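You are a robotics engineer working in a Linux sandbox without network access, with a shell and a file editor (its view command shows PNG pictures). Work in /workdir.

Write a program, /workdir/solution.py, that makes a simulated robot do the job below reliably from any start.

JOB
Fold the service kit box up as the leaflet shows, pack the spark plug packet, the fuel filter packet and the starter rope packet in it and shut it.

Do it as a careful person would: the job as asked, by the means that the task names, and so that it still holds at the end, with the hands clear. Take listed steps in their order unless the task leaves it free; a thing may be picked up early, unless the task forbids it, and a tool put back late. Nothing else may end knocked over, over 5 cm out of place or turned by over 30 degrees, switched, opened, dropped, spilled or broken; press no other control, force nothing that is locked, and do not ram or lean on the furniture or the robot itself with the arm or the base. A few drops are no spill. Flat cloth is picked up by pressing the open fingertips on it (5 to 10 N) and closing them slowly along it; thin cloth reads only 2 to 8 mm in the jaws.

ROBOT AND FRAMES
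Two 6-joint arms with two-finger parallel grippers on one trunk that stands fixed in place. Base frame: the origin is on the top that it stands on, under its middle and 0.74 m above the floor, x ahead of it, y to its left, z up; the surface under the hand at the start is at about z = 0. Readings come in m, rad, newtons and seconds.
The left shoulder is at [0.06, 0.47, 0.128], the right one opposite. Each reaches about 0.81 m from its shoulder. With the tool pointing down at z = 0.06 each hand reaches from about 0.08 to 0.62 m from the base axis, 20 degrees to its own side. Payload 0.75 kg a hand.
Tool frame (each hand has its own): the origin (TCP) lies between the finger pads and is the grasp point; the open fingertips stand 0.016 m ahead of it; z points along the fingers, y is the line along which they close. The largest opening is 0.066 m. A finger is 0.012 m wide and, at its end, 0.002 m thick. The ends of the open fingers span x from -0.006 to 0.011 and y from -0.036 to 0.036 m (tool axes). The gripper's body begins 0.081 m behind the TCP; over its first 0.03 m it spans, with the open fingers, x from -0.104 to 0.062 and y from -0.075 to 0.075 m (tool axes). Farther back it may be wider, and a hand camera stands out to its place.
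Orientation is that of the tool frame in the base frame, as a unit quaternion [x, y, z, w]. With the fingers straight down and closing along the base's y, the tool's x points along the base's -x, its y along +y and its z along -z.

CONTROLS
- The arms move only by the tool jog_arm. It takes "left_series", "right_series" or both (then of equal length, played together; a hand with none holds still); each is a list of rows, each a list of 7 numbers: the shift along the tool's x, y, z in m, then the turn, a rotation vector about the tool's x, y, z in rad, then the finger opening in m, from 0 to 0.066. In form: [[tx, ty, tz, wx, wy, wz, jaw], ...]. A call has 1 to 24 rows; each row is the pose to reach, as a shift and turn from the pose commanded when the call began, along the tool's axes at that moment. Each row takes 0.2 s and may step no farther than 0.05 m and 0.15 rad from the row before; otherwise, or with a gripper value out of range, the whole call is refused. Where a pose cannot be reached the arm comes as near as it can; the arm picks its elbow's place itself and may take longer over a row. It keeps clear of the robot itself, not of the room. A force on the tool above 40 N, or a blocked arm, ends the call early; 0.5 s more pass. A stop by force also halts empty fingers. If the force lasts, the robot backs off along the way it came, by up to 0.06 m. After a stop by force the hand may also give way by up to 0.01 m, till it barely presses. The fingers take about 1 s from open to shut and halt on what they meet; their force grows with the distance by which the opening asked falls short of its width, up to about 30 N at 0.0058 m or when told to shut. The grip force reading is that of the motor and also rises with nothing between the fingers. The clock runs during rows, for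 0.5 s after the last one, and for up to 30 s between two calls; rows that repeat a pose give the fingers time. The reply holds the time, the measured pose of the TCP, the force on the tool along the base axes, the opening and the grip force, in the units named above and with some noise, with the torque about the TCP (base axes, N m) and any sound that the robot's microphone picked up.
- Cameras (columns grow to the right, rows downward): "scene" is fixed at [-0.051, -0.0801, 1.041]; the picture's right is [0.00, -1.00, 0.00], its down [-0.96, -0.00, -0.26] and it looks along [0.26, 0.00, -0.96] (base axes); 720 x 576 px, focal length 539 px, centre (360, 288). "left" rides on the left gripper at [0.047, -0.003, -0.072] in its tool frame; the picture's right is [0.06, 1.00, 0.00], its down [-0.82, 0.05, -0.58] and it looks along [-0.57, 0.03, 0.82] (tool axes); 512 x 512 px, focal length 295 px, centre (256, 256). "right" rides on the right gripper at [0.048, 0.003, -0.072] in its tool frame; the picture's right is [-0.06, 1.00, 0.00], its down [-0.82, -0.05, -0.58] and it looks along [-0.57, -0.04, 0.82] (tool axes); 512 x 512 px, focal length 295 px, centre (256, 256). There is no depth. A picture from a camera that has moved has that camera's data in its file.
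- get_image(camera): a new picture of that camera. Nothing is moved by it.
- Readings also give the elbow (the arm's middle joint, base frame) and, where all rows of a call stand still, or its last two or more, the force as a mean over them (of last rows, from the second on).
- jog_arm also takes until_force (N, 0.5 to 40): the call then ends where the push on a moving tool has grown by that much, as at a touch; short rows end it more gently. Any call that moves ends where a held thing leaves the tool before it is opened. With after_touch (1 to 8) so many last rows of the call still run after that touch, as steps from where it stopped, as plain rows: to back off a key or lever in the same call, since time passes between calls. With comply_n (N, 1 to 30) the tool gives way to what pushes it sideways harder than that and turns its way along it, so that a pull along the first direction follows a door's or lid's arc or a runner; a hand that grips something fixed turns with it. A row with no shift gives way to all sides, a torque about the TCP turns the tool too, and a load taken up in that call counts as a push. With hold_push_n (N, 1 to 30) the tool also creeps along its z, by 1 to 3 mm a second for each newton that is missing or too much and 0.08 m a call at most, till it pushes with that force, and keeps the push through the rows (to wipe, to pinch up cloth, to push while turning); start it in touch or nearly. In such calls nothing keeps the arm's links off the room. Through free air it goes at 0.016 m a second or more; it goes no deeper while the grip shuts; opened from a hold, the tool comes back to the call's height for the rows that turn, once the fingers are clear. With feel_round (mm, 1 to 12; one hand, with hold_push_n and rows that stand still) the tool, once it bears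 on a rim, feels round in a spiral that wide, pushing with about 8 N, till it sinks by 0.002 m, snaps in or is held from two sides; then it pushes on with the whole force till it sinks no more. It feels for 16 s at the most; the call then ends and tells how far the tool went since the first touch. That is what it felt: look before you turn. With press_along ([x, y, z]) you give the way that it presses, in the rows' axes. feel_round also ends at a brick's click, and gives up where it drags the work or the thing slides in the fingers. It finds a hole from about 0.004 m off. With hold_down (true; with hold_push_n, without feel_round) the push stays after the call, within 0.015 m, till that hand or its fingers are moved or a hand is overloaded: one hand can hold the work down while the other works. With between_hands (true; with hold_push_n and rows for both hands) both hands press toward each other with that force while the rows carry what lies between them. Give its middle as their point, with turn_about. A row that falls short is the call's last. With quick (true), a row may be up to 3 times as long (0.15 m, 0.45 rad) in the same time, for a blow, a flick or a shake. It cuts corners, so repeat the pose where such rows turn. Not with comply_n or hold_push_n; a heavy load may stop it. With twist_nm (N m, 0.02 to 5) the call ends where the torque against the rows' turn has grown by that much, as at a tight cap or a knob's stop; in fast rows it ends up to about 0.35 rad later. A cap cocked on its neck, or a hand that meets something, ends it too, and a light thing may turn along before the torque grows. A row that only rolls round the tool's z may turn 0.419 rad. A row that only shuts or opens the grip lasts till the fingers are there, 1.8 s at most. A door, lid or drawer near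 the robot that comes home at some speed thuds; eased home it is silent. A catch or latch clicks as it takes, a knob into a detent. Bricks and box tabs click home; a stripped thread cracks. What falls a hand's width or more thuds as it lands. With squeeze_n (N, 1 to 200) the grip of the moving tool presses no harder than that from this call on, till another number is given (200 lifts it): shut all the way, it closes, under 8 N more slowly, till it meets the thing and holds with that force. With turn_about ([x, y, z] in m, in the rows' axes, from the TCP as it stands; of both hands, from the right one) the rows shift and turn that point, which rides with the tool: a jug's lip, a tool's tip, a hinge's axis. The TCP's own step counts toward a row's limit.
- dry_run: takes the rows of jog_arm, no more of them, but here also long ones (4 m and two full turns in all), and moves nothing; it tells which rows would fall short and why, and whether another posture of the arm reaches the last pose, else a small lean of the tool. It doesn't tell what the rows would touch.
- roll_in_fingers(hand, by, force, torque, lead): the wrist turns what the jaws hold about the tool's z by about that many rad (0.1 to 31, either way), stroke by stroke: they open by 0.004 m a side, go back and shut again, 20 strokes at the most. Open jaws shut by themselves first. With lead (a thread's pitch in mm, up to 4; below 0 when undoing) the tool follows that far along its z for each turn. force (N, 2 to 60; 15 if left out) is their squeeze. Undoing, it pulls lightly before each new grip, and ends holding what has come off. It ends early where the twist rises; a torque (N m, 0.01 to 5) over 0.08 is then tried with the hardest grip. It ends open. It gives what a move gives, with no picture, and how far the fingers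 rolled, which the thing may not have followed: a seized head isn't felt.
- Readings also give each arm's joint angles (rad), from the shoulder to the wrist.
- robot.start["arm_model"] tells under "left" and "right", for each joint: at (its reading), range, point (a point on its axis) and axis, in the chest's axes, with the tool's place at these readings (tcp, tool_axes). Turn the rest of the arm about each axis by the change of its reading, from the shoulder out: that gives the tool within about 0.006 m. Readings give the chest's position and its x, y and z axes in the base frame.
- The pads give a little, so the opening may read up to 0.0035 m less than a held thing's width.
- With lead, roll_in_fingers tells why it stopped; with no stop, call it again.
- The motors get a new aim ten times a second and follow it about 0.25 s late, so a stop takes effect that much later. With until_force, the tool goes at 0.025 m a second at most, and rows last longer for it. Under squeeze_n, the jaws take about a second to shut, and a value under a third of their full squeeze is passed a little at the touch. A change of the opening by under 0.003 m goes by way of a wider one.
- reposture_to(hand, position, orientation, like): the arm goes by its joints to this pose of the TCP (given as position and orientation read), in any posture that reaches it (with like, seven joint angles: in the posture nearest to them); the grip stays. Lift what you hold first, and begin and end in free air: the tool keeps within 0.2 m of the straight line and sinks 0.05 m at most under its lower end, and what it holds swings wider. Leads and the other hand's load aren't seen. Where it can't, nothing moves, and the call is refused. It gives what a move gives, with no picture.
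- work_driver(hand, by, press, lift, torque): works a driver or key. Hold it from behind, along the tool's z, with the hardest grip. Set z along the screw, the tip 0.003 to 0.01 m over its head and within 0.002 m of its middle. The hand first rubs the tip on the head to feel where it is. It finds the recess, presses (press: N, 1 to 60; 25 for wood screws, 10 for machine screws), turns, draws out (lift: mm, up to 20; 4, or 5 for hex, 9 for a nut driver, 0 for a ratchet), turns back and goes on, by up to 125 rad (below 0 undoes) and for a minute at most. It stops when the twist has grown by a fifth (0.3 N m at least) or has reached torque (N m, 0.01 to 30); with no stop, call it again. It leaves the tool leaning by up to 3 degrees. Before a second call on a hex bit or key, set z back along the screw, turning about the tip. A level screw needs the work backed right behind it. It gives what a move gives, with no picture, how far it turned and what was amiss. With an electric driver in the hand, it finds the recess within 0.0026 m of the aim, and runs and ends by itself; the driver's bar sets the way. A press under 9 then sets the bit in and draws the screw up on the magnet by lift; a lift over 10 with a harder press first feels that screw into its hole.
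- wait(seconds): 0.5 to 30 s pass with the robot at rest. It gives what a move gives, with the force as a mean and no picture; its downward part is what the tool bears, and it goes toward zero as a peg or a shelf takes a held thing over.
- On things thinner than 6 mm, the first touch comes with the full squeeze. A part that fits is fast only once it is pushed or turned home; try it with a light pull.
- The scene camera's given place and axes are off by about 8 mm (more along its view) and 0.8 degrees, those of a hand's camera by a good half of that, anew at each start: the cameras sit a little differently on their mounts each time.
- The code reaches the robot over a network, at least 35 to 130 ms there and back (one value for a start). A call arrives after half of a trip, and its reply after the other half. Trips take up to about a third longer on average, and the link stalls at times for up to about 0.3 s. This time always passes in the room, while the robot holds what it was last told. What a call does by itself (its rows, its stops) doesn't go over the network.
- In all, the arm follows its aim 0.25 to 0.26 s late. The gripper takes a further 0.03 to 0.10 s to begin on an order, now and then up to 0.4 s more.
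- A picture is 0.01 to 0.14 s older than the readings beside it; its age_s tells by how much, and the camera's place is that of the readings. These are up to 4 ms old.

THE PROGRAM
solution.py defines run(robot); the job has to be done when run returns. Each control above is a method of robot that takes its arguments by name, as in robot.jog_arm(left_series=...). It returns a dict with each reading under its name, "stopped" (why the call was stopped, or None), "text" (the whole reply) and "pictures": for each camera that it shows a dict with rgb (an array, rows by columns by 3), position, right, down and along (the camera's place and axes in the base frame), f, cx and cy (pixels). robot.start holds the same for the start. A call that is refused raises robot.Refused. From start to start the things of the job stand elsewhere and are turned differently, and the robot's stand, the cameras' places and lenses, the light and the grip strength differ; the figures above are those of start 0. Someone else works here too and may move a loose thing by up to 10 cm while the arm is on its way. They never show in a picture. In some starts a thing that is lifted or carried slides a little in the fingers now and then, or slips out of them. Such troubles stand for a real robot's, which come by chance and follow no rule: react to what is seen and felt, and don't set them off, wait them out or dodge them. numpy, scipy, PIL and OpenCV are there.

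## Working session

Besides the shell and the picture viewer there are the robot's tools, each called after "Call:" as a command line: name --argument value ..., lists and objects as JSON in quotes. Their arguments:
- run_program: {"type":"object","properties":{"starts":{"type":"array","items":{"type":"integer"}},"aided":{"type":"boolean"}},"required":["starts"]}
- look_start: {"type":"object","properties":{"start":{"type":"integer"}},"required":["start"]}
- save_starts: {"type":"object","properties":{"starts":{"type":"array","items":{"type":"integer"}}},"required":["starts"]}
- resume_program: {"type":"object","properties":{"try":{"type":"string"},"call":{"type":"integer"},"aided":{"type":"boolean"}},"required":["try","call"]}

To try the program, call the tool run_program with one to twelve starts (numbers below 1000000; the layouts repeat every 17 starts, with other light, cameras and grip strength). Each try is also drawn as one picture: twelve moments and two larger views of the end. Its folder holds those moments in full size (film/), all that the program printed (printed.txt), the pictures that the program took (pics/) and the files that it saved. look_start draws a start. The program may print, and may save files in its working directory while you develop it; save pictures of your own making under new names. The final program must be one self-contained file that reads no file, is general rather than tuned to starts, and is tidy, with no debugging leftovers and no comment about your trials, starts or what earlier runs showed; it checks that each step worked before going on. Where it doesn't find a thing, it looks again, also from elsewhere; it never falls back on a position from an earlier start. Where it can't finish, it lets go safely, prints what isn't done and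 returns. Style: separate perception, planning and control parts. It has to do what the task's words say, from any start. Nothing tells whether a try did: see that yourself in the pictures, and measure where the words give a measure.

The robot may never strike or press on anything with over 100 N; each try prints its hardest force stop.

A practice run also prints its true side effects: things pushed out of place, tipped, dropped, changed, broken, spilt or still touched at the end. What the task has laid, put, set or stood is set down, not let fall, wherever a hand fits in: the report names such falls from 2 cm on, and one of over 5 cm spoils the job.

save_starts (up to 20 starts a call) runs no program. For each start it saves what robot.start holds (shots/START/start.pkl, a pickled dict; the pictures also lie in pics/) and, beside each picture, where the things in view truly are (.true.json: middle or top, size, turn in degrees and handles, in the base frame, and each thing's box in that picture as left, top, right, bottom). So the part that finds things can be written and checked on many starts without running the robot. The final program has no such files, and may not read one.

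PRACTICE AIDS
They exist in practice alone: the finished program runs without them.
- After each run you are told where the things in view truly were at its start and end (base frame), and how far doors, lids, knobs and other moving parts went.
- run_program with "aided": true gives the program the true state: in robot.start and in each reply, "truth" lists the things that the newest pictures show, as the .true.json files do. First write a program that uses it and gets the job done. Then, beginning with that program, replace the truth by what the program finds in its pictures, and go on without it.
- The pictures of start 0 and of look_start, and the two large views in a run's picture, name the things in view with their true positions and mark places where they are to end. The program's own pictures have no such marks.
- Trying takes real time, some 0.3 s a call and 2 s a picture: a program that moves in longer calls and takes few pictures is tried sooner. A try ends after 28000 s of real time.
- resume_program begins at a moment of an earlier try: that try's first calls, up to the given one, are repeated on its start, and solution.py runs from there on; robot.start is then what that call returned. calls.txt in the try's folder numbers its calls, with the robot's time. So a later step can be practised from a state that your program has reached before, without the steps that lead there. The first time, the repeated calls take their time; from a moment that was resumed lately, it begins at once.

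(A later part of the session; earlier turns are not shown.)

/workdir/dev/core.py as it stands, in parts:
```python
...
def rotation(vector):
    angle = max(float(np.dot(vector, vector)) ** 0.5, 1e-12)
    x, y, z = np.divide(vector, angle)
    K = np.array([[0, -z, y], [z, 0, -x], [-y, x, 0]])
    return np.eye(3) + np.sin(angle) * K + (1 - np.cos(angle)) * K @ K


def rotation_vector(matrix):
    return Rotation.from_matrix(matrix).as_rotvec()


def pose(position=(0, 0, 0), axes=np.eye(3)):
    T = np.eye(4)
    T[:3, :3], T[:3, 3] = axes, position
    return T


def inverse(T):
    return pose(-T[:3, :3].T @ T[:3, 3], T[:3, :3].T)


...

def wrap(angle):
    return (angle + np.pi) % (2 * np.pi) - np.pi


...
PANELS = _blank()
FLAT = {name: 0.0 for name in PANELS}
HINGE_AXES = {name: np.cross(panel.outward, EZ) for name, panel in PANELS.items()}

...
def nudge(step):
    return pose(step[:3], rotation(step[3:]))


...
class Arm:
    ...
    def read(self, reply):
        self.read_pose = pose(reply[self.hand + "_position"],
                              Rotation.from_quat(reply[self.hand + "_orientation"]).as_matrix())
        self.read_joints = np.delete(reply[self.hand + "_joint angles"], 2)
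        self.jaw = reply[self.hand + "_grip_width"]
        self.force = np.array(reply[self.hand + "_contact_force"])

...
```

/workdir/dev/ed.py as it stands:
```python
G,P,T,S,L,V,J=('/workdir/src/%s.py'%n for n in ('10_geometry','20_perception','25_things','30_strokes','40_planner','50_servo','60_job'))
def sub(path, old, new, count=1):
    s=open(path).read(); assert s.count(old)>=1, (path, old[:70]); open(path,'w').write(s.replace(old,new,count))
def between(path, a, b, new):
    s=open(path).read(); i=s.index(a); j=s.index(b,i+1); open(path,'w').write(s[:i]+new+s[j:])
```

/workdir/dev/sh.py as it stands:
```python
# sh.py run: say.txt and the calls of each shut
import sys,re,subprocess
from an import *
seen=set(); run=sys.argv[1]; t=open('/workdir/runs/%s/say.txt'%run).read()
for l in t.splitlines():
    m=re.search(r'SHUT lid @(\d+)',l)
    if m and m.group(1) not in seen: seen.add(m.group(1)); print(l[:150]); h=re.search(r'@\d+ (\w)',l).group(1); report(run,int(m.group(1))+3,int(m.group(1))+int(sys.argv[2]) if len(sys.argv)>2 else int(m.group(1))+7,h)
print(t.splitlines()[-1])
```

```bash
cd /workdir && cat src/20_perception.py
```

```text
# ======================================================================================
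# Perception: the carton, and with it the errors of the arms and cameras
# ======================================================================================


class View:
    """One picture with its camera's data as given, and the maps drawn from it."""

    DIRECTIONS = 8

    def __init__(self, camera, picture, joints=None, tool=None):
        self.camera, self.joints, self.tool = camera, joints, tool
        axes = np.column_stack([picture["right"], picture["down"], picture["along"]])
        self.given = pose(picture["position"], Rotation.from_matrix(axes).as_matrix())
        self.f, self.centre = picture["f"], np.array([picture["cx"], picture["cy"]]) - 0.5
        self.rgb = np.ascontiguousarray(picture["rgb"])
        self.size = np.array(self.rgb.shape[1::-1])
        r, g, b = self.logarithms(1.5)
        brightness, tint = self.rgb.max(2), np.maximum(np.abs(r - b), 1.6 * np.abs(r - g))
        self.robot = grown(opened((brightness < 72) & (tint < 0.33) | (brightness < 120) & (tint < 0.21), 2), 3)
        # wood, paper and robot are alike in this mix of colours, in any light; card stands out
        yellowness = 2 * g - r - b
        self.card = (yellowness > np.percentile(yellowness, 25) + 0.06) & (r - g > 0.03) & ~self.robot

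    def logarithms(self, blur):
        return np.moveaxis(np.log(cv2.GaussianBlur(np.float32(self.rgb), (0, 0), blur) + 10), 2, 0)

    def colours(self):
        """Masks of each packet's colour, and of yellow."""
        r, g, b = self.logarithms(0.7)
        return {"spark plug": (r - g > 0.6) & (g - b < 0.3), "starter rope": (g - r > 0.16) & (g - b > 0.05),
                "fuel filter": (b - r > 0.3) & (b - g > 0.15), "yellow": (g - b > 0.85) & (r - g < 0.45)}

    def edge_distances(self):
        """For each direction, the distance from each pixel to the nearest edge on card that runs across that direction."""
        r, g, b = self.logarithms(0.7)
        dx, dy = (cv2.Sobel(np.dstack([(r + g) / 2, 2 * (g - b), 0 * b]), -1, *order, scale=125) for order in ((1, 0), (0, 1)))
        edges = (cv2.Canny(np.int16(dx), np.int16(dy), 28, 55, L2gradient=True) > 0) & grown(self.card, 3)
        doubled = np.arctan2(2 * (dx * dy).sum(2), (dx * dx - dy * dy).sum(2))
        across = [edges & (np.cos(doubled - 2 * np.pi * k / self.DIRECTIONS) > 0.72) for k in range(self.DIRECTIONS)]
        return np.array([np.minimum(cv2.distanceTransform(np.uint8(~mask), cv2.DIST_L2, 3), 1000) for mask in across], np.float16)

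    def project(self, eye, points):
        """Pixels of points seen from the camera pose eye; points behind it land far outside."""
        p = (points - eye[:3, 3]) @ eye[:3, :3]
        return np.where(p[..., 2:] > 0.01, self.f * p[..., :2] / np.maximum(p[..., 2:], 0.01) + self.centre, -1e4)

    def on_plane(self, eye, pixels, z):
        rays = lifted((np.asarray(pixels, float) - self.centre) / self.f, 1.0) @ eye[:3, :3].T
        return eye[:3, 3] + rays * (z - eye[2, 3]) / np.minimum(rays[..., 2:], -1e-3)

    def shows(self, pixels, border=3):
        return ((pixels > border) & (pixels < self.size - 1 - border)).all(-1)

    def cells(self, pixels):
        """Rows and columns of pixels, and which of them are in the picture and not on the robot."""
        columns, rows = np.moveaxis(np.clip(pixels + 0.5, 0, self.size - 1).astype(int), -1, 0)
        return rows, columns, self.shows(pixels) & ~self.robot[rows, columns]

    def votes(self, mask, pixels):
        """1 for pixels in the mask, -1 for others, and 0 for those that cannot be seen."""
        rows, columns, clear = self.cells(pixels)
        return (2.0 * mask[rows, columns] - 1) * clear

    def edge_votes(self, pixels, normals, within):
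        """Like votes, for lying within so many pixels of an edge that runs across normals."""
        rows, columns, clear = self.cells(pixels)
        directions = np.round(np.arctan2(normals[..., 1], normals[..., 0]) * self.DIRECTIONS / np.pi).astype(int) % self.DIRECTIONS
        return (1 - 1.6 * np.minimum(np.float32(self.edge_distances[directions, rows, columns]) / within, 1) ** 2) * clear

    def pose_jacobian(self, eye, points):
        """Change of each pixel with a small shift and turn of the camera along its own axes."""
        x, y, z = ((points - eye[:3, 3]) @ eye[:3, :3]).T
        x, y, o = x / z, y / z, np.zeros_like(z)
        return self.f * np.stack([np.stack([-1 / z, o, x / z, x * y, -1 - x * x, y], -1),
                                  np.stack([o, -1 / z, y / z, 1 + y * y, -x * y, -x], -1)], 1)

    def find_steps(self, pixels, normals, reach):
        """Distance along each normal to the likeliest step in colour, and how clear that step is."""
        offsets = np.arange(-reach - 1.5, reach + 1.6, 0.5)
        lines = (pixels[:, None] + offsets[:, None] * normals[:, None])[:, :, None] + np.outer([-2, 0, 2], [-1, 1]) * normals[:, None, None, ::-1]
        lines = np.float32(lines).reshape(len(pixels), -1, 2)
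        colours = cv2.remap(np.float32(self.rgb), lines[..., 0], lines[..., 1], cv2.INTER_LINEAR, borderMode=cv2.BORDER_REPLICATE)
        values = colours.reshape(len(pixels), -1, 3, 3).mean(2) @ np.array([[0.25, 0.25, 0], [0.5, 0.5, -1.2]]).T
        steps = np.linalg.norm(values[:, 2:] - values[:, :-2], axis=-1) / (values[..., 0].mean(1, keepdims=True) + 10)
        before, here, after, offsets = steps[:, :-2], steps[:, 1:-1], steps[:, 2:], offsets[2:-2]
        appeal = np.where((here >= before) & (here > after), np.minimum(here, 0.25), 0) * np.exp(-2 * (offsets / reach) ** 2)
        best = np.arange(len(pixels)), appeal.argmax(1)
        curve = np.minimum(before[best] - 2 * here[best] + after[best], -1e-6)
        return offsets[best[1]] + 0.25 * np.clip((before[best] - after[best]) / curve, -1, 1), here[best] * (appeal[best] > 0)


class WhiteBalance:
    """Takes a strong colour cast out of one camera's pictures, going by how the table looks in the first of them."""

    TABLE = lifted(np.stack(np.meshgrid(np.arange(0, 0.5, 0.01), np.arange(-0.45, 0.45, 0.01)), -1).reshape(-1, 2), 0.0)
    USUAL = np.array([0.18, 0.0, -0.24])      # logarithms of the red, green and blue of wood and card, less that of the green

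    def __init__(self):
        self.casts = np.zeros((1, 3))

    def corrected(self, picture):
        if len(self.casts) < 10000:
            view = View(None, picture)
            pixels = view.project(view.given, self.TABLE)
            rows, columns, _ = view.cells(pixels[view.shows(pixels)])
            logs = view.logarithms(1.5)[:, rows, columns].T
            logs = logs[(logs[:, 1] > np.log(85)) & (logs[:, 1] < np.log(200))]      # neither robot nor paper
            self.casts = np.vstack([self.casts, logs - logs[:, 1:2] - self.USUAL])
        cast = np.median(self.casts, 0)
        gains = np.exp(1.08 * (np.clip(cast, -0.04, 0.04) - cast))
        return {**picture, "rgb": np.uint8(np.clip(picture["rgb"] * gains / gains.prod() ** (1 / 3) + 0.5, 0, 255))}


def grown(mask, pixels):
    return cv2.dilate(np.uint8(mask), np.ones((2 * pixels + 1,) * 2)) > 0


def opened(mask, pixels):
    return cv2.morphologyEx(np.uint8(mask), cv2.MORPH_OPEN, np.ones((2 * pixels + 1,) * 2)) > 0


def nudge(step):
    return pose(step[:3], rotation(step[3:]))


def pose_step(A, B):
    D = inverse(A) @ B
    return np.r_[D[:3, 3], rotation_vector(D[:3, :3])]


Edges = namedtuple("Edges", "points panels pixels normals weights")


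def projected(view, eye, points, tangents, panels):
    """Edge points as they lie in the picture; points that crowd together in it weigh less."""
    pixels = view.project(eye, points)
    along = view.project(eye, points + Shape.SPACING * tangents) - pixels
    return Edges(points, panels, pixels, unit(along[..., ::-1] * [1, -1]), np.minimum(np.linalg.norm(along, axis=-1) / 4, 1))


def chosen(edges, which):
    return Edges(*(column[which] for column in edges))


def _blank_lines(spacing):
    """Points on both borders of each cut edge and each crease: position, tangent, panel's number, and the side of the crease."""
    rows = []
    for number, (name, panel) in enumerate(PANELS.items()):
        lines = [(panel.cut, z, 0) for z in (0.0, CARD) if panel.cut]
        if panel.parent:
            axis = HINGE_AXES[name][:2]
            span = (panel.outline - panel.hinge[:2])[(panel.outline - panel.hinge[:2]) @ panel.outward[:2] < 0.002] @ axis
            lines += [([panel.hinge[:2] + np.outer([span.min(), span.max()], axis)], CARD / 2, side) for side in (1, -1)]
        for segments, z, side in lines:
            points, tangents = along_segments(segments, spacing)
            rows.append(np.column_stack([lifted(points, z), lifted(tangents, 0.0), np.tile([number, side], (len(points), 1))]))
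    rows = np.vstack(rows)
    return rows[:, :3], rows[:, 3:6], rows[:, 6].astype(int), rows[:, 7]


def _blank_map():
    """The number of the panel at each square millimetre of the flat blank."""
    grid = (np.stack(np.meshgrid(np.arange(600), np.arange(600), indexing="ij"), -1) - 299.5) / 1000
    numbers = np.full((600, 600), -1, np.int8)
    for number, panel in enumerate(PANELS.values()):
        numbers[inside_outline(panel.outline, grid)] = number
    return numbers


class Shape:
    """The carton at given fold angles, as a camera would see it."""

    SPACING = 0.004
    POINTS, TANGENTS, OWNERS, CREASE_SIDES = _blank_lines(SPACING)
    OUTWARD = np.array([panel.outward for panel in PANELS.values()])[OWNERS]
    MAP = _blank_map()
    GROUND = lifted(np.stack(np.meshgrid(np.arange(-0.18, 0.181, 0.012), np.arange(-0.2, 0.301, 0.012)), -1).reshape(-1, 2), 0.0)

    def __init__(self, angles):
        self.folds, self.poses = np.array([angles[name] for name in PANELS]), np.array(list(panel_poses(angles).values()))

    def hides(self, eye, points):
        """Which points have a panel between them and the camera."""
        local = (np.vstack([eye[:3, 3], points]) - self.poses[:, None, :3, 3]) @ self.poses[:, :3, :3] - CARD / 2 * EZ
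        panels, crossing = np.nonzero(local[:, :1, 2] * local[:, 1:, 2] < 0)
        a, b = local[panels, 0], local[panels, crossing + 1]
        x, y = np.clip((a + (b - a) * a[:, 2:] / (a[:, 2:] - b[:, 2:]))[:, :2] * 1000 + 300, 0, 599).astype(int).T
        return np.bincount(crossing[self.MAP[x, y] == panels], minlength=len(points)) > 0

    def edges(self, view, eye, names=PANELS):
        """The cut edges and bent creases of the named panels that the camera sees."""
        half = self.folds[self.OWNERS] / 2
        keep = np.array([name in names for name in PANELS])[self.OWNERS] & ((self.CREASE_SIDES == 0) | (np.abs(half) > 12 * DEG))
        half, sides, poses = half[keep, None], self.CREASE_SIDES[keep, None], self.poses[self.OWNERS[keep]]
        corner = CARD / 2 / np.where(sides * half > 0, np.maximum(np.cos(half), 0.5), 1)
        flat = self.POINTS[keep] + sides * corner * (self.OUTWARD[keep] * np.sin(half) + EZ * np.cos(half))
        points, tangents = (np.einsum("nij,nj->ni", poses[:, :3, :3], vectors) for vectors in (flat, self.TANGENTS[keep]))
        edges = projected(view, eye, points + poses[:, :3, 3], tangents, self.OWNERS[keep])
        edges = chosen(edges, view.cells(edges.pixels)[2])
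        return chosen(edges, ~self.hides(eye, edges.points))

    @classmethod
    def support(cls, view, eye, folds, name):
        """For each row of fold angles, how much of a panel's cut edges lies on edges in the picture."""
        own = np.flatnonzero((cls.OWNERS == NUMBERS[name]) & (cls.CREASE_SIDES == 0))[::3]
        T = panel_pose(dict(zip(PANELS, folds.T)), name)
        points, tangents = (vectors[own] @ np.swapaxes(T[:, :3, :3], 1, 2) for vectors in (cls.POINTS, cls.TANGENTS))
        edges = projected(view, eye, points + T[:, None, :3, 3], tangents, None)
        return (np.maximum(view.edge_votes(edges.pixels, edges.normals, 4), -0.1) * edges.weights).sum(1)

    def probes(self, eye):
        """Points that must show card (sign 1), and points of the table round about that must not (sign -1)."""
        faces = np.vstack([transform(T, lifted(FACE_POINTS[name], CARD / 2)) for T, name in zip(self.poses, PANELS)])
        ground = self.GROUND[~self.hides(eye, self.GROUND)]
        ground = ground[cdist(ground[:, :2], faces[::3, :2]).min(1) < 0.05]
        return np.vstack([faces, ground]), np.r_[np.ones(len(faces)), -np.ones(len(ground))]

    def levers(self, edges):
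        """How each edge point moves with each fold angle."""
        axes = np.array([T[:3, :3] @ HINGE_AXES[name] for T, name in zip(self.poses, PANELS)])
        hinges = np.array([transform(T, panel.hinge) for T, panel in zip(self.poses, PANELS.values())])
        return np.cross(axes, edges.points[:, None] - hinges) * CARRIES.T[edges.panels, :, None]


def scan_folds(sightings, angles, scans):
    """The folds that lay the edges of some panels best on those in the pictures, and whether they stand out from all others.
    sightings are views with the cameras' poses in the carton's frame; scans gives each panel's range, parents first.
    A beam search that ignores what is hidden is followed by a closer look at its best finds. Tucked-in lids, whose cut edges
    are all hidden, only take part in that."""
    def votes_for(folds):
        shape, votes = Shape(dict(zip(PANELS, folds))), np.zeros(len(PANELS))
        for view, eye in sightings:
            edges = shape.edges(view, eye)
            votes += np.bincount(edges.panels, view.edge_votes(edges.pixels, edges.normals, 3) * edges.weights, len(PANELS))
            if "lid" in scans:      # it cannot be where the packets show
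                face = view.project(eye, transform(shape.poses[NUMBERS["lid"]], lifted(FACE_POINTS["lid"], 0.0)))
                votes[NUMBERS["lid"]] -= 15 * (view.votes(view.colours["starter rope"] | view.colours["fuel filter"], face) > 0).sum()
        return votes

    beam, scores = np.array([[angles[name] for name in PANELS]]), np.zeros(1)
    for name, (low, high) in scans.items():
        grid = np.arange(low, high, {"back wall": 1, "lid": 1, "wall top": 14}.get(name, 1.5) * DEG)
        beam, scores = np.repeat(beam, len(grid), 0), np.repeat(scores, len(grid))
        beam[:, NUMBERS[name]] = np.resize(grid, len(beam))
        own = family(name).difference(*(family(other) for other in scans if other in family(name) - {name}))
        for (view, eye), part in itertools.product(sightings, own):
            scores += np.concatenate([Shape.support(view, eye, folds, part) for folds in np.array_split(beam, 1 + len(beam) // 2000)])
        if name == "lid":
            scores[lid_slope(dict(zip(PANELS, beam.T))) < 20 * DEG] = -np.inf
        beam, scores = (column[np.argsort(-scores)[:500]] for column in (beam, scores))
    guesses = [tucked(wall * DEG, slope * DEG) for wall in (86, 88, 90) for slope in np.arange(-4, 21, 1.5)]
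    guesses = [guess for guess in guesses if all(name in scans and fold < scans[name][1] for name, fold in guess.items())]
    beam = np.vstack([[{**angles, **guess}[name] for name in PANELS] for guess in guesses] + [beam])
    corners = np.concatenate([panel_pose(dict(zip(PANELS, beam.T)), name) @ lifted(lifted(PANELS[name].outline, 0.0), 1.0).T for name in scans], -1)
    finds = list(range(len(guesses) + 1))
    for k in range(len(beam)):
        if len(finds) < 60 + len(guesses) and np.abs(corners[finds] - corners[k]).max((1, 2)).min() > 0.0025:
            finds.append(k)
    votes, moving = np.array([votes_for(beam[k]) for k in finds]), CARRIES[[NUMBERS[name] for name in scans]].any(0)
    votes = votes.sum(1) - votes[:, ~moving].sum(1).max()      # it counts against a find that it would hide edges that are seen
    best = finds[votes.argmax()]
    rival = np.where(np.linalg.norm(corners[finds] - corners[best], axis=1).max(1) > 0.01, votes, 0).max()
    return {name: beam[best, NUMBERS[name]] for name in scans}, 0.9 * votes.max() > rival + 10


def _finger_edges():
    """Outline of the open fingertips in the tool frame, running so that the picture's normals point away from them."""
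    lines = [((8.5, 33, 15.5), (-1.5, 33, 15.5)), ((-2, 33, 13), (-6.8, 33, -14)), ((13.2, 43.6, -8.3), (8.7, 35, 14.3))]
    return along_segments([np.array(line[::-s]) * [1e-3, s * 1e-3, 1e-3] for s in (-1, 1) for line in lines], 0.001)


class Fit(namedtuple("Fit", "state covariance matched share")):
    """A proposed estimate, and the number and share of edge points that bear it out."""

    @property
    def good(self):
        return self.matched > 35 and self.share > 0.5


class Estimator:
    """Kalman filter over the arms' joint offsets, the cameras' mounting errors, and the carton's place and fold angles."""

    OFFSETS = {"left": slice(0, 6), "right": slice(12, 18)}
    MOUNT = {"left": slice(6, 12), "right": slice(18, 24), "scene": slice(24, 30)}
    CARTON, FOLDS = slice(30, 33), slice(33, 33 + len(PANELS))
    PICTURE_NOISE = np.r_[[0.0006] * 3, [0.0025] * 3] ** 2
    FINGER_EDGES = _finger_edges()

    def __init__(self):
        arm = [0.015, 0.012, 0.012, 0.04, 0.04, 0.04, 0.004, 0.004, 0.006, 0.007, 0.007, 0.007]
        self.covariance = np.diag(np.array(arm + arm + [0.008, 0.008, 0.016, 0.012, 0.012, 0.012, 1, 1, 1] + [0.001] * len(PANELS)) ** 2)
        self.state = np.zeros(len(self.covariance))

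    @property
    def carton(self):
        return table_pose(*self.state[self.CARTON])

    @property
    def angles(self):
        return self._angles(self.state)

    def _angles(self, state):
        return dict(zip(PANELS, state[self.FOLDS]))

    def doubt(self, name):
        """Standard deviation of a fold."""
        parts = [self.FOLDS.start + NUMBERS[part] for part in folded(name, 0)]
        return np.sqrt(self.covariance[np.ix_(parts, parts)].sum())

    def offsets(self, hand):
        return self.state[self.OFFSETS[hand]]

    def corrected(self, hand, joints, read_pose, state=None):
        """True pose of something on the hand whose pose is read as read_pose."""
        offsets = (self.state if state is None else state)[self.OFFSETS[hand]]
        return forward(hand, joints + offsets) @ inverse(forward(hand, joints)) @ read_pose

    def eye(self, view, state=None):
        """True pose of the view's camera in the base frame."""
        state = self.state if state is None else state
        eye = view.given @ nudge(state[self.MOUNT[view.camera]])
        return eye if view.camera == "scene" else self.corrected(view.camera, view.joints, eye, state)

    def carton_eye(self, view, state):
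        return inverse(table_pose(*state[self.CARTON])) @ self.eye(view, state)

    # ---- what is known without looking ----

    def _assume(self, indices, values, spreads):
        self.state[indices] = values
        self.covariance[indices, :] = self.covariance[:, indices] = 0
        self.covariance[indices, indices] = np.square(spreads)

    def place_carton(self, place, shift, turn):
        """Take a new guess at the carton's place, that uncertain and unrelated to all else."""
        self._assume(np.r_[self.CARTON], place, [shift, shift, turn])

    def expect_folds(self, angles, spread):
        for name, angle in angles.items():
            self._assume(self.FOLDS.start + NUMBERS[name], angle, spread)

    def blur_front(self):
        """The two creases on top of the front wall lie so close together that only their sum is well known."""
        parts, way = [self.FOLDS.start + NUMBERS[name] for name in FRONT], 0.4 * np.array([-0.14, 1, -0.86])
        self.covariance[np.ix_(parts, parts)] += np.outer(way, way)

    def loosen(self, shift, turn, fold=0.0):
        """The carton may have moved by about so much; a crease that has been bent may have, too."""
        folds = fold * np.where(np.abs(self.state[self.FOLDS]) > 2 * DEG, 1, 0.3) * (np.arange(len(PANELS)) > 0)
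        self.covariance[30:, 30:] += np.diag(np.r_[shift, shift, turn, folds] ** 2)

    # ---- what the pictures tell ----

    def _eye_jacobian(self, predict, view, state):
        eye, H = predict(view, state), np.zeros((6, len(state)))
        for k in np.r_[self.OFFSETS.get(view.camera, slice(0, 0)), self.MOUNT[view.camera], self.CARTON]:
            H[:, k] = pose_step(eye, predict(view, state + 1e-5 * (np.arange(len(state)) == k))) / 1e-5
        return H

    def _aligned(self, view, predict, points, telling, score):
        """The state that best lays a model on the picture, by a narrowing random search over what is uncertain of the camera's pose.
        score rates many tries at the pixels of points, given their blur; telling are those that the search is laid out for."""
        eye, draw, size = predict(view, self.state), np.random.default_rng(0), len(self.state)
        root = np.linalg.cholesky(self.covariance + 1e-12 * np.eye(size))
        eye_moves = self._eye_jacobian(predict, view, self.state) @ root
        ways = np.linalg.svd((view.pose_jacobian(eye, telling) @ eye_moves).reshape(-1, size), full_matrices=False)[2][:6]
        moves, pixels = view.pose_jacobian(eye, points) @ eye_moves @ ways.T, view.project(eye, points)
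        best, scatter = np.zeros(6), np.eye(6) * 2.0
        for _ in range(8):
            tries = np.vstack([best, draw.multivariate_normal(best, scatter, 400)])
            shifts = np.einsum("nij,kj->kni", moves, tries, optimize=True)
            blur = np.sqrt(np.median(shifts.var(0).sum(-1)))
            elite = tries[np.argsort((tries ** 2).sum(1) - score(pixels + shifts, blur))[:30]]
            best, scatter = elite[0], np.cov(elite.T) + 0.05 * scatter
            if blur < 2:
                break
        return self.state + root @ ways.T @ best

    def _refined(self, view, state, predict, edges_of):
        """Iterated Kalman update from the distances between the model's edges and the picture's, which has a small error
        of its own in the camera's pose."""
        n, jacobian = len(state), self._eye_jacobian(predict, view, state)
        x, mean, prior = np.r_[state, np.zeros(6)], np.r_[self.state, np.zeros(6)], np.diag(np.r_[np.zeros(n), 1 / self.PICTURE_NOISE])
        prior[:n, :n] = np.linalg.inv(self.covariance)
        for reach in (6, 4, 3, 3, 2.5, 2.5):
            eye = predict(view, x[:n]) @ nudge(x[n:])
            edges, levers = edges_of(eye, x[:n])
            if not len(edges.points):
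                return Fit(self.state, self.covariance, 0, 0)
            misses, clearness = view.find_steps(edges.pixels, edges.normals, reach)
            own = np.einsum("ni,nij->nj", edges.normals, view.pose_jacobian(eye, edges.points))
            J = np.hstack([own @ jacobian, own])
            J[:, self.FOLDS] = -np.einsum("nj,nkj->nk", own[:, :3], levers @ eye[:3, :3])
            found = edges.weights * np.clip(clearness / 0.05 - 0.8, 0, 1)
            weights = 0.15 * found / (max(0.6, reach / 3) ** 2 + misses ** 2)
            information = prior + J.T @ (J * weights[:, None])
            x = x + np.linalg.solve(information, prior @ (mean - x) + J.T @ (weights * misses))
        matched = found @ (np.abs(misses) < 1)
        return Fit(x[:n], np.linalg.inv(information)[:n, :n], matched, matched / (edges.weights.sum() + 1))

    def fit_fingers(self, view):
        """What the outline of the open fingertips tells of a hand camera's mounting."""
        def predict(view, state):
            return inverse(view.tool) @ view.given @ nudge(state[self.MOUNT[view.camera]])

        def edges_of(eye, state):
            edges = projected(view, eye, *self.FINGER_EDGES, np.zeros(len(self.FINGER_EDGES[0])))
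            return edges, np.zeros((len(edges.points), len(PANELS), 3))

        def score(pixels, blur):
            outside, inside = (light[view.cells(pixels + side * np.clip(blur / 2, 2.5, 9) * edges.normals)[:2]] for side in (1, -1))
            return np.clip((outside - inside) / 0.35, -1, 1).sum(-1)

        edges, light = edges_of(predict(view, self.state), None)[0], np.minimum(view.logarithms(1.0)[0], np.log(130))
        return self._refined(view, self._aligned(view, predict, edges.points, edges.points, score), predict, edges_of)

    def fit_carton(self, view, unknown=()):
        """What the view would make of the estimate, going by all panels but the unknown ones and those that hang on them."""
        def edges_of(eye, state):
            shape = Shape(self._angles(state))
            edges = shape.edges(view, eye, set(PANELS).difference(*map(family, unknown)))
            return edges, shape.levers(edges)

        def score(pixels, blur):
            return (view.edge_votes(pixels[:, :len(steady.points)], steady.normals, max(2.0, 0.3 * blur)) @ steady.weights
                    + 0.5 * view.votes(view.card, pixels[:, len(steady.points):]) @ signs)

        eye = self.carton_eye(view, self.state)
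        steady, (probes, signs) = edges_of(eye, self.state)[0], Shape(self.angles).probes(eye)
        inside = view.shows(view.project(eye, probes), -40)
        steady = chosen(steady, slice(None, None, 1 + len(steady.points) // 250))
        probes, signs = (column[inside][::1 + inside.sum() // 350] for column in (probes, signs))
        state = self.state if len(steady.points) < 12 else self._aligned(
            view, self.carton_eye, np.vstack([steady.points, probes]), steady.points, score)
        return self._refined(view, state, self.carton_eye, edges_of)

    def confirm(self, views, names):
        """Take over what the views tell, if two or more of them bear out the estimate and fix the folds of these panels."""
        trial, good = copy.deepcopy(self), 0
        for view in views:
            fit = trial.fit_carton(view)
            if fit.good:
                trial.accept(fit)
                good += 1
        sure = good >= 2 and all(trial.doubt(name) < 2 * DEG for name in names if name != "wall top")
        if sure:
            self.accept(trial)
        return sure

    def sensitivity(self, view, tool, name):
        """By how many pixels, all told, a panel's edges would move with its fold, were the view's camera riding on the pose tool."""
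        eye, shape = inverse(self.carton) @ tool @ inverse(view.tool) @ view.given, Shape(self.angles)
        edges = shape.edges(view, eye, {name})
        moves = np.einsum("nij,nj->ni", view.pose_jacobian(eye, edges.points)[..., :3], shape.levers(edges)[:, NUMBERS[name]] @ eye[:3, :3])
        return np.sqrt(edges.weights @ (moves * edges.normals).sum(1) ** 2)

    def accept(self, fit):
        self.state, self.covariance = fit.state, (fit.covariance + fit.covariance.T) / 2
```

```bash
cd /workdir && cat src/25_things.py; python - <<'EOF'
import ast,re,collections
s=open('/workdir/dev/core.py').read()
t=ast.parse(s)
words=collections.Counter(re.findall(r'[A-Za-z_][A-Za-z_0-9]*',re.sub(r'#.*','',s)))
names=set()
for n in ast.walk(t):
    if isinstance(n,(ast.FunctionDef,ast.ClassDef)): names.add(n.name)
    if isinstance(n,ast.Name) and isinstance(n.ctx,ast.Store): names.add(n.id)
    if isinstance(n,ast.Attribute) and isinstance(n.ctx,ast.Store): names.add(n.attr)
    if isinstance(n,ast.alias): names.add(n.asname or n.name)
    if isinstance(n,ast.arg): names.add(n.arg)
print([n for n in sorted(names) if words[n]<2])
# unused locals
for f in ast.walk(t):
    if isinstance(f,ast.FunctionDef):
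        st={n.id for n in ast.walk(f) if isinstance(n,ast.Name) and isinstance(n.ctx,ast.Store)}|{a.arg for a in f.args.args}
        ld={n.id for n in ast.walk(f) if isinstance(n,ast.Name) and isinstance(n.ctx,ast.Load)}
        u=st-ld-{'_','self'}
        if u: print(f.name,u)
print(max(map(len,s.splitlines())), sum(len(l)>140 for l in s.splitlines()))
EOF
```

```text
# ======================================================================================
# Perception: where things are on the table
# ======================================================================================

ROUGH = 0.04      # the doubt about the place of a thing that was only glimpsed


def place_scores(places, view, eye, mask, probes, signs):
    """For each place (x, y, yaw) of a thing, how well the mask holds its probes of sign 1 and shuns those of sign -1."""
    parts = np.array_split(table_pose(*places.T), 1 + len(places) * len(probes) // 200000)
    return np.concatenate([view.votes(mask, view.project(eye, probes @ np.swapaxes(T[:, :3, :3], 1, 2) + T[:, None, :3, 3])) @ signs
                           for T in parts])


def likely_places(score, low, high, count):
    """The few best places between low and high that differ clearly, each found on a grid and then narrowed down."""
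    spacing, draw, found = np.array([0.02, 0.02, 9 * DEG]), np.random.default_rng(0), []
    grid = np.stack(np.meshgrid(*map(np.arange, low, high, spacing)), -1).reshape(-1, 3)
    scores = score(grid)
    for _ in range(count):
        best = grid[scores.argmax()]
        scores[(np.hypot(*(grid - best)[:, :2].T) < 0.05) & (np.abs(wrap(grid[:, 2] - best[2])) < 25 * DEG)] = -np.inf
        for spread in (0.7, 0.4, 0.2):
            tries = best + spread * spacing * draw.standard_normal((200, 3))
            best = tries[np.argsort(-score(tries))[:8]].mean(0)
        found.append(best)
    return found


def seek_carton(estimator, view, low, high):
    """The best fit of the carton, folded as believed, anywhere between the places low and high."""
    eye, fits = estimator.eye(view), []
    probes, signs = (column[::3] for column in Shape(estimator.angles).probes(inverse(estimator.carton) @ eye))
    for place in likely_places(lambda places: place_scores(places, view, eye, view.card, probes, signs), low, high, 4):
        trial = copy.deepcopy(estimator)
        trial.place_carton(place, 0.012, 4 * DEG)
        fits.append(trial.fit_carton(view))
    return max(fits, key=lambda fit: fit.matched * fit.share)


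def find_leaflet(estimator, views):
    """The leaflet's place, or None: a bright board that leans away from the robot."""
    width, depth, height = LEAFLET
    slope, probes, signs = np.hypot(LEAFLET_LEAN, height), [], []
    for beyond in (-0.04, -0.015, -0.005, 0.005, 0.015, 0.04):
        corners = np.array([(-1, -1), (1, -1), (1, 1), (-1, 1)]) * (np.array([width, slope]) / 2 + beyond)
        u, v = along_segments(zip(corners, np.roll(corners, -1, 0)), 0.03)[0].T
        probes.append(np.column_stack([u, LEAFLET_LEAN * (v / slope + 0.5) - depth / 2, np.maximum(height * (v / slope + 0.5), 0)]))
        signs.append(np.full(len(u), -np.sign(beyond)))
    probes, signs, masks = np.vstack(probes), np.concatenate(signs), []
    for view in views:
        light = view.rgb.min(2)
        masks.append(~opened(light < max(0.7 * np.percentile(light, 99), 125), 3))

    def score(places):
        return sum(place_scores(places, view, estimator.eye(view), mask, probes, signs) for view, mask in zip(views, masks))

    place = max(likely_places(score, (0.3, -0.6, -126 * DEG), (0.7, 0.4, -50 * DEG), 2), key=lambda place: score(place[None]))
    return place if score(place[None])[0] > 40 else None


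def blobs(mask, joined=0):
    """The pixels of each patch of the mask; patches so few pixels apart count as one."""
    count, labels = cv2.connectedComponents(np.uint8(grown(mask, joined)))
    pixels = np.argwhere(mask)
    owners = labels[tuple(pixels.T)]
    return [pixels[owners == k][:, ::-1] for k in np.flatnonzero(np.bincount(owners, minlength=count) >= 12)]


def on_table(point):
    return -0.07 < point[0] < 0.8 and -0.58 < point[1] < 0.8


def fit_cuboid(view, eye, pixels, size):
    """The place at which a cuboid on the table has the outline of these pixels, and by how much (m) that misses."""
    bearings = np.arange(16) * np.pi / 8
    directions = np.array([np.cos(bearings), np.sin(bearings)])
    outline, middle = (pixels @ directions).max(0) + 0.5, view.on_plane(eye, pixels.mean(0), size[2] / 2)
    corners, scale = cuboid_corners(size), np.linalg.norm(middle - eye[:3, 3]) / view.f

    def misses(place):
        return ((view.project(eye, transform(table_pose(*place), corners)) @ directions).max(0) - outline) * scale

    fit = min((least_squares(misses, [*middle[:2], yaw], x_scale=[0.01, 0.01, 0.3], max_nfev=15) for yaw in np.arange(4) * np.pi / 4),
              key=lambda fit: fit.cost)
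    return fit.x, np.sqrt(np.mean(fit.fun ** 2)) - 0.6 * scale


def with_white_band(view, colour, seed, reach):
    """The pixels of the patch of this colour, and of white, that hangs together with the seed pixels."""
    low = np.maximum(seed.min(0) - reach, 0)
    window = tuple(slice(a, b + reach + 1) for a, b in zip(low[::-1], seed.max(0)[::-1]))
    r, _, b = view.logarithms(0.7)[(slice(None), *window)]
    ground = ~colour[window] & ~view.robot[window]
    white = ground.any() and (r - b < np.percentile((r - b)[ground], 70) - 0.15) & (b > np.percentile(b[ground], 30) + 0.2)
    mask = colour[window] | white
    labels = cv2.connectedComponents(np.uint8(grown(mask, 1)))[1]
    return np.argwhere(mask & (labels == labels[tuple((seed[0] - low)[::-1])]))[:, ::-1] + low


def find_packets(view, eye):
    """The packets in the picture; one that does not show its whole outline gets only a rough place."""
    found, masks = {}, view.colours
    for name, (length, width, height) in PACKETS.items():
        patches = [(pixels, view.on_plane(eye, pixels, height)) for pixels in blobs(masks[name])]
        patches = [(pixels, points.mean(0)) for pixels, points in patches if on_table(points.mean(0))]
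        for seed, middle in sorted(patches, key=lambda patch: len(patch[0]))[-3:]:
            distance = np.linalg.norm(middle - eye[:3, 3])
            coloured = np.vstack([pixels for pixels, point in patches if np.linalg.norm(point - middle) < 0.042])
            if not 0.03 < max(cv2.minAreaRect(np.float32(coloured))[1]) * distance / view.f < 0.13:
                continue
            guesses = [Packet(np.r_[middle[:2], 0], PACKETS[name], ROUGH)]
            for pixels in (coloured, with_white_band(view, masks[name], seed, int(0.035 * view.f / distance))):
                for size, odd in (((length, width, height), 0), ((length, height, width), 0.001)):
                    place, miss = fit_cuboid(view, eye, pixels, size)
                    if miss + odd < 0.002 and view.shows(pixels, 1).all():
                        guesses.append(Packet(place, size, max(miss, 0) + odd + 0.012 * distance ** 2 / (eye[2, 3] + 0.02)))
            found[name] = min(guesses + [found.get(name, guesses[0])], key=lambda packet: packet.doubt)
    return found


def shows_contents(view, eye):
    """Whether packets show in the carton, seen from the camera pose eye in its frame."""
    grid = np.stack(np.meshgrid(np.arange(-HALF_WIDTH, HALF_WIDTH, 0.004), np.arange(-HALF_DEPTH, HALF_DEPTH, 0.004)), -1).reshape(-1, 2)
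    return (view.votes(view.colours["starter rope"] | view.colours["fuel filter"], view.project(eye, lifted(grid, 0.02))) > 0).sum() > 25


def find_trinkets(view, eye):
    """Where small bright things stand on the table."""
    places = []
    for pixels in blobs(view.colours["spark plug"] | view.colours["yellow"], 2):
        points = view.on_plane(eye, pixels, 0.008)
        if on_table(points.mean(0)) and 0.002 < np.linalg.norm(points.std(0)) < 0.012 and view.shows(pixels, 1).all():
            places.append(points.mean(0)[:2])
    return places


['FLAT', '_fold', '_latch', '_lift', '_pinch', '_roll', '_shut']
edges_of {'state'}
157 26
```

```bash
cd /workdir && grep -n "FLAT" dev/d.py dev/tl.py dev/sm.py dev/an.py dev/sh.py | head; cat > /tmp/e2.py <<'EOF'
import sys; sys.path.insert(0,'dev')
from ed import *
sub(G,'FLAT = {name: 0.0 for name in PANELS}\n','')
blk='''def nudge(step):
    return pose(step[:3], rotation(step[3:]))


def pose_step(A, B):
    D = inverse(A) @ B
    return np.r_[D[:3, 3], rotation_vector(D[:3, :3])]


'''
sub(P,blk,'')
sub(G,'def wrap(angle):',blk+'def wrap(angle):')
s=open(G).read()
s='''"""Folds the service kit box up, packs the three packets in it and shuts it.

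Geometry models the arms and the creased blank. Perception lays that model on the pictures, which gives the carton's place,
the angle of each fold, and the errors of the arms and cameras. Planning picks the stroke that is due, the hands that do it
and hold the carton meanwhile, and where the carton has to lie for that. Control plays the strokes and measures after each.
"""

'''+s
open(G,'w').write(s)
EOF
python /tmp/e2.py; ./build.sh; cp solution.py dev/wrapper.py; cat src/[0-9]*.py > solution.py; python -c "
import solution" && echo ok; rm -rf __pycache__; rm -rf src_095; cp -r src src_095
```

```text
dev/tl.py:14:    for name,ang in (('left wing',{**A,'left wing':0}),('left side',FLAT),('inner wall',{**A,'front wall':0,'wall top':0,'inner wall':0,'left wing':0,'right wing':0})):
ok
```

Call:
run_program --starts '[200,201,202,203,204,205,206,207,208,209,210,211]' --aided false

```text
start 200: the program ran to its end; ended at 1602 s after 676 calls; force stops 3, the hardest at 40 N; side effects: none; picture: runs/095_start200/film.png
truly, at the start (base frame, m): service kit box middle [0.22, -0.274, 0.002], turned -177.0 degrees; spark plug packet middle [0.389, -0.121, 0.01], turned -19.0 degrees; fuel filter packet middle [0.002, -0.114, 0.01], turned -22.0 degrees; starter rope packet middle [0.63, -0.016, 0.009], turned 2.0 degrees; box leaflet middle [0.505, -0.476, 0.133], turned -78.0 degrees; service kit box left lid wing middle [0.339, -0.436, 0.002], turned to 0.0 degrees (shut 90.0, open 0.0); service kit box left back ear middle [0.344, -0.352, 0.002], turned to 0.0 degrees (shut 90.0, open 0.0); service kit box lid middle [0.229, -0.439, 0.002], turned to -0.0 degrees (shut 90.0, open 0.0); service kit box left side middle [0.34, -0.268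, 0.002], turned to 0.0 degrees (shut 90.0, open 0.0); service kit box back wall middle [0.225, -0.36, 0.002], turned to -0.0 degrees (shut 90.0, open 0.0); service kit box lid flap middle [0.234, -0.515, 0.002], turned to 0.0 degrees (shut 90.0, open 0.0); service kit box left front ear middle [0.335, -0.18, 0.002], turned to -0.0 degrees (shut 90.0, open 0.0); yellow spray tip middle [0.22, 0.28, 0.008], turned -95.0 degrees; service kit box front wall middle [0.215, -0.189, 0.002], turned to -0.0 degrees (shut 90.0, open 0.0); service kit box wall top middle [0.214, -0.162, 0.002], turned to -0.0 degrees (shut 90.0, open 0.0); service kit box right side middle [0.1, -0.281, 0.002], turned to 0.0 degrees (shut 90.0, open 0.0)
truly, at the end (base frame, m): service kit box middle [0.181, -0.059, 0.002], turned -64.0 degrees; service kit box inside top [0.182, -0.058, 0.003], turned -64.0 degrees; yellow spray tip middle [0.22, 0.28, 0.008], turned -95.0 degrees; box leaflet middle [0.505, -0.476, 0.133], turned -78.0 degrees; red spray tip middle [0.18, 0.2, 0.008], turned -83.0 degrees; service kit box right side middle [0.223, -0.146, 0.025], turned to 89.6 degrees (shut 90.0, open 0.0); service kit box right lid wing middle [0.225, -0.14, 0.03], turned to 89.1 degrees (shut 90.0, open 0.0); service kit box wall top middle [0.128, -0.085, 0.049], turned to 91.1 degrees (shut 90.0, open 0.0); service kit box front wall middle [0.125, -0.086, 0.025], turned to 89.4 degrees (shut 90.0, open 0.0); service kit box lid flap middle [0.136, -0.081, 0.028], turned to 86.1 degrees (shut 90.0, open 0.0); service kit box inner wall middle [0.132, -0.083, 0.025], turned to 88.1 degrees (shut 90.0, open 0.0)
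truly, parts that move: service kit box left lid wing turns from 90 (shut) to 0 (open) degrees: 0 at the start, 0 to 172 on the way, 88.6 at the end; service kit box left back ear turns from 90 (shut) to 0 (open) degrees: 0 at the start, -50.9 to 161.3 on the way, 89.4 at the end; service kit box lid turns from 90 (shut) to 0 (open) degrees: -0 at the start, -0.1 to 93.5 on the way, 93.5 at the end; service kit box left side turns from 90 (shut) to 0 (open) degrees: 0 at the start, 0 to 154.1 on the way, 90.2 at the end; service kit box back wall turns from 90 (shut) to 0 (open) degrees: -0 at the start, -2.9 to 90.5 on the way, 87.3 at the end; service kit box lid flap turns from 90 (shut) to 0 (open) degrees: 0 at the start, 0 to 100.7 on the way, 86.1 at the end; service kit box left front ear turns from 90 (shut) to 0 (open) degrees: -0 at the start, -50.9 to 161.7 on the way, 89.6 at the end; service kit box front wall turns from 90 (shut) to 0 (open) degrees: -0 at the start, -0.9 to 90.5 on the way, 89.4 at the end
Trying again, as the fuel filter packet has slipped out.
Trying again, as the arm stopped in row 4 (left hand): the force on the tool passed its limit at 40 N.
Trying again, as the arm stopped in row 3 (left hand): the force on the tool passed its limit at 40 N.
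Trying again, as the arm stopped in row 3 (left hand): the force on the tool passed its limit at 40 N.
The box is folded, packed and shut.

start 201: the program ran to its end; ended at 1397 s after 598 calls; force stops 3, the hardest at 40 N; side effects: none; picture: runs/095_start201/film.png
truly, at the start (base frame, m): service kit box middle [0.084, -0.244, 0.002], turned -57.0 degrees; spark plug packet middle [0.174, 0.054, 0.01], turned 119.0 degrees; service kit box inside top [0.086, -0.243, 0.003], turned -57.0 degrees; fuel filter packet middle [0.343, 0.024, 0.01], turned 58.0 degrees; starter rope packet middle [0.405, 0.127, 0.009], turned 74.0 degrees; box leaflet middle [0.555, -0.258, 0.133], turned -88.0 degrees; service kit box right lid wing middle [0.285, -0.243, 0.002], turned to 0.0 degrees (shut 90.0, open 0.0); service kit box right back ear middle [0.221, -0.297, 0.002], turned to 0.0 degrees (shut 90.0, open 0.0); yellow spray tip middle [0.22, 0.38, 0.008], turned -95.0 degrees; service kit box right side middle [0.15, -0.344, 0.002], turned to 0.0 degrees (shut 90.0, open 0.0); service kit box lid middle [0.222, -0.153, 0.002], turned to -0.0 degrees (shut 90.0, open 0.0); service kit box lid flap middle [0.285, -0.111, 0.002], turned to 0.0 degrees (shut 90.0, open 0.0); service kit box back wall middle [0.156, -0.197, 0.002], turned to -0.0 degrees (shut 90.0, open 0.0); red spray tip middle [0.18, 0.3, 0.008], turned -83.0 degrees; service kit box right front ear middle [0.077, -0.392, 0.002], turned to -0.0 degrees (shut 90.0, open 0.0); service kit box front wall middle [0.013, -0.29, 0.002], turned to -0.0 degrees (shut 90.0, open 0.0)
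truly, at the end (base frame, m): service kit box middle [0.232, 0.091, 0.002], turned -52.0 degrees; service kit box inside top [0.233, 0.092, 0.003], turned -52.0 degrees; yellow spray tip middle [0.22, 0.38, 0.008], turned -95.0 degrees; red spray tip middle [0.18, 0.3, 0.008], turned -83.0 degrees; service kit box left lid wing middle [0.178, 0.166, 0.03], turned to 88.7 degrees (shut 90.0, open 0.0); service kit box left side middle [0.172, 0.167, 0.025], turned to 89.5 degrees (shut 90.0, open 0.0); service kit box back wall middle [0.281, 0.13, 0.025], turned to 87.4 degrees (shut 90.0, open 0.0); box leaflet middle [0.555, -0.258, 0.133], turned -88.0 degrees; service kit box lid middle [0.237, 0.095, 0.048], turned to 93.6 degrees (shut 90.0, open 0.0); service kit box wall top middle [0.186, 0.055, 0.049], turned to 91.1 degrees (shut 90.0, open 0.0)
truly, parts that move: service kit box right lid wing turns from 90 (shut) to 0 (open) degrees: 0 at the start, 0 to 172 on the way, 88.8 at the end; service kit box right back ear turns from 90 (shut) to 0 (open) degrees: 0 at the start, -64.6 to 162.5 on the way, 89.4 at the end; service kit box right side turns from 90 (shut) to 0 (open) degrees: 0 at the start, 0 to 156.1 on the way, 89.5 at the end; service kit box lid turns from 90 (shut) to 0 (open) degrees: -0 at the start, -0.2 to 93.6 on the way, 93.6 at the end; service kit box lid flap turns from 90 (shut) to 0 (open) degrees: 0 at the start, -0.4 to 108.9 on the way, 86 at the end; service kit box back wall turns from 90 (shut) to 0 (open) degrees: -0 at the start, -0.3 to 90.5 on the way, 87.4 at the end; service kit box right front ear turns from 90 (shut) to 0 (open) degrees: -0 at the start, -64.6 to 158.6 on the way, 89.6 at the end; service kit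 box front wall turns from 90 (shut) to 0 (open) degrees: -0 at the start, -3.6 to 90.5 on the way, 89.4 at the end
Trying again, as the arm stopped in row 9 (right hand): the force on the tool passed its limit at 40 N.
Trying again, as the arm stopped in row 3 (right hand): the force on the tool passed its limit at 40 N.
Trying again, as the arm stopped in row 8 (left hand): the force on the tool passed its limit at 40 N.
The box is folded, packed and shut.

start 202: the program ran to its end; ended at 1394 s after 581 calls; force stops 2, the hardest at 40 N; side effects: none; picture: runs/095_start202/film.png
truly, at the start (base frame, m): service kit box middle [0.11, -0.27, 0.002], turned -146.0 degrees; spark plug packet middle [0.03, 0.151, 0.01], turned 41.0 degrees; service kit box inside top [0.111, -0.271, 0.003], turned -146.0 degrees; fuel filter packet middle [0.289, 0.065, 0.01], turned 151.0 degrees; starter rope packet middle [0.602, 0.148, 0.009], turned 170.0 degrees; service kit box left lid wing middle [0.294, -0.349, 0.002], turned to 0.0 degrees (shut 90.0, open 0.0); service kit box left front ear middle [0.161, -0.131, 0.002], turned to -0.0 degrees (shut 90.0, open 0.0); service kit box left back ear middle [0.257, -0.274, 0.002], turned to 0.0 degrees (shut 90.0, open 0.0); service kit box lid middle [0.202, -0.407, 0.002], turned to -0.0 degrees (shut 90.0, open 0.0); service kit box left side middle [0.21, -0.203, 0.002], turned to 0.0 degrees (shut 90.0, open 0.0); service kit box lid flap middle [0.244, -0.47, 0.002], turned to 0.0 degrees (shut 90.0, open 0.0); service kit box back wall middle [0.158, -0.341, 0.002], turned to -0.0 degrees (shut 90.0, open 0.0); box leaflet middle [0.543, -0.231, 0.133], turned -74.0 degrees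; service kit box inner wall middle [0.033, -0.155, 0.002], turned to -0.0 degrees (shut 90.0, open 0.0); service kit box wall top middle [0.048, -0.177, 0.002], turned to -0.0 degrees (shut 90.0, open 0.0); service kit box front wall middle [0.063, -0.199, 0.002], turned to -0.0 degrees (shut 90.0, open 0.0)
truly, at the end (base frame, m): service kit box inside top [0.242, 0.021, 0.003], turned -41.0 degrees; yellow spray tip middle [0.22, 0.43, 0.008], turned -95.0 degrees; red spray tip middle [0.18, 0.35, 0.008], turned -83.0 degrees; box leaflet middle [0.543, -0.231, 0.133], turned -74.0 degrees; service kit box left lid wing middle [0.174, 0.084, 0.031], turned to 88.1 degrees (shut 90.0, open 0.0); service kit box left side middle [0.168, 0.083, 0.025], turned to 89.4 degrees (shut 90.0, open 0.0); service kit box back wall middle [0.282, 0.068, 0.025], turned to 87.3 degrees (shut 90.0, open 0.0)
truly, parts that move: service kit box left lid wing turns from 90 (shut) to 0 (open) degrees: 0 at the start, 0 to 172 on the way, 88.1 at the end; service kit box left front ear turns from 90 (shut) to 0 (open) degrees: -0 at the start, -53.1 to 157.9 on the way, 89.6 at the end; service kit box left back ear turns from 90 (shut) to 0 (open) degrees: 0 at the start, -53.1 to 162.9 on the way, 84.6 at the end; service kit box lid turns from 90 (shut) to 0 (open) degrees: -0 at the start, -0.1 to 92.8 on the way, 92.8 at the end; service kit box left side turns from 90 (shut) to 0 (open) degrees: 0 at the start, 0 to 153.2 on the way, 89.4 at the end; service kit box lid flap turns from 90 (shut) to 0 (open) degrees: 0 at the start, 0 to 106.2 on the way, 86.7 at the end; service kit box back wall turns from 90 (shut) to 0 (open) degrees: -0 at the start, -3.6 to 90.5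 on the way, 87.3 at the end; service kit box inner wall turns from 90 (shut) to 0 (open) degrees: -0 at the start, -0 to 108.8 on the way, 88 at the end
Trying again, as the arm stopped in row 9 (left hand): the force on the tool passed its limit at 40 N.
Trying again, as the arm stopped in row 10 (right hand): the force on the tool passed its limit at 40 N.
Trying again, as the fingers have missed the spark plug packet.
The box is folded, packed and shut.

start 203: the program ran to its end; ended at 162 s after 66 calls; force stops 0; side effects: none; picture: runs/095_start203/film.png
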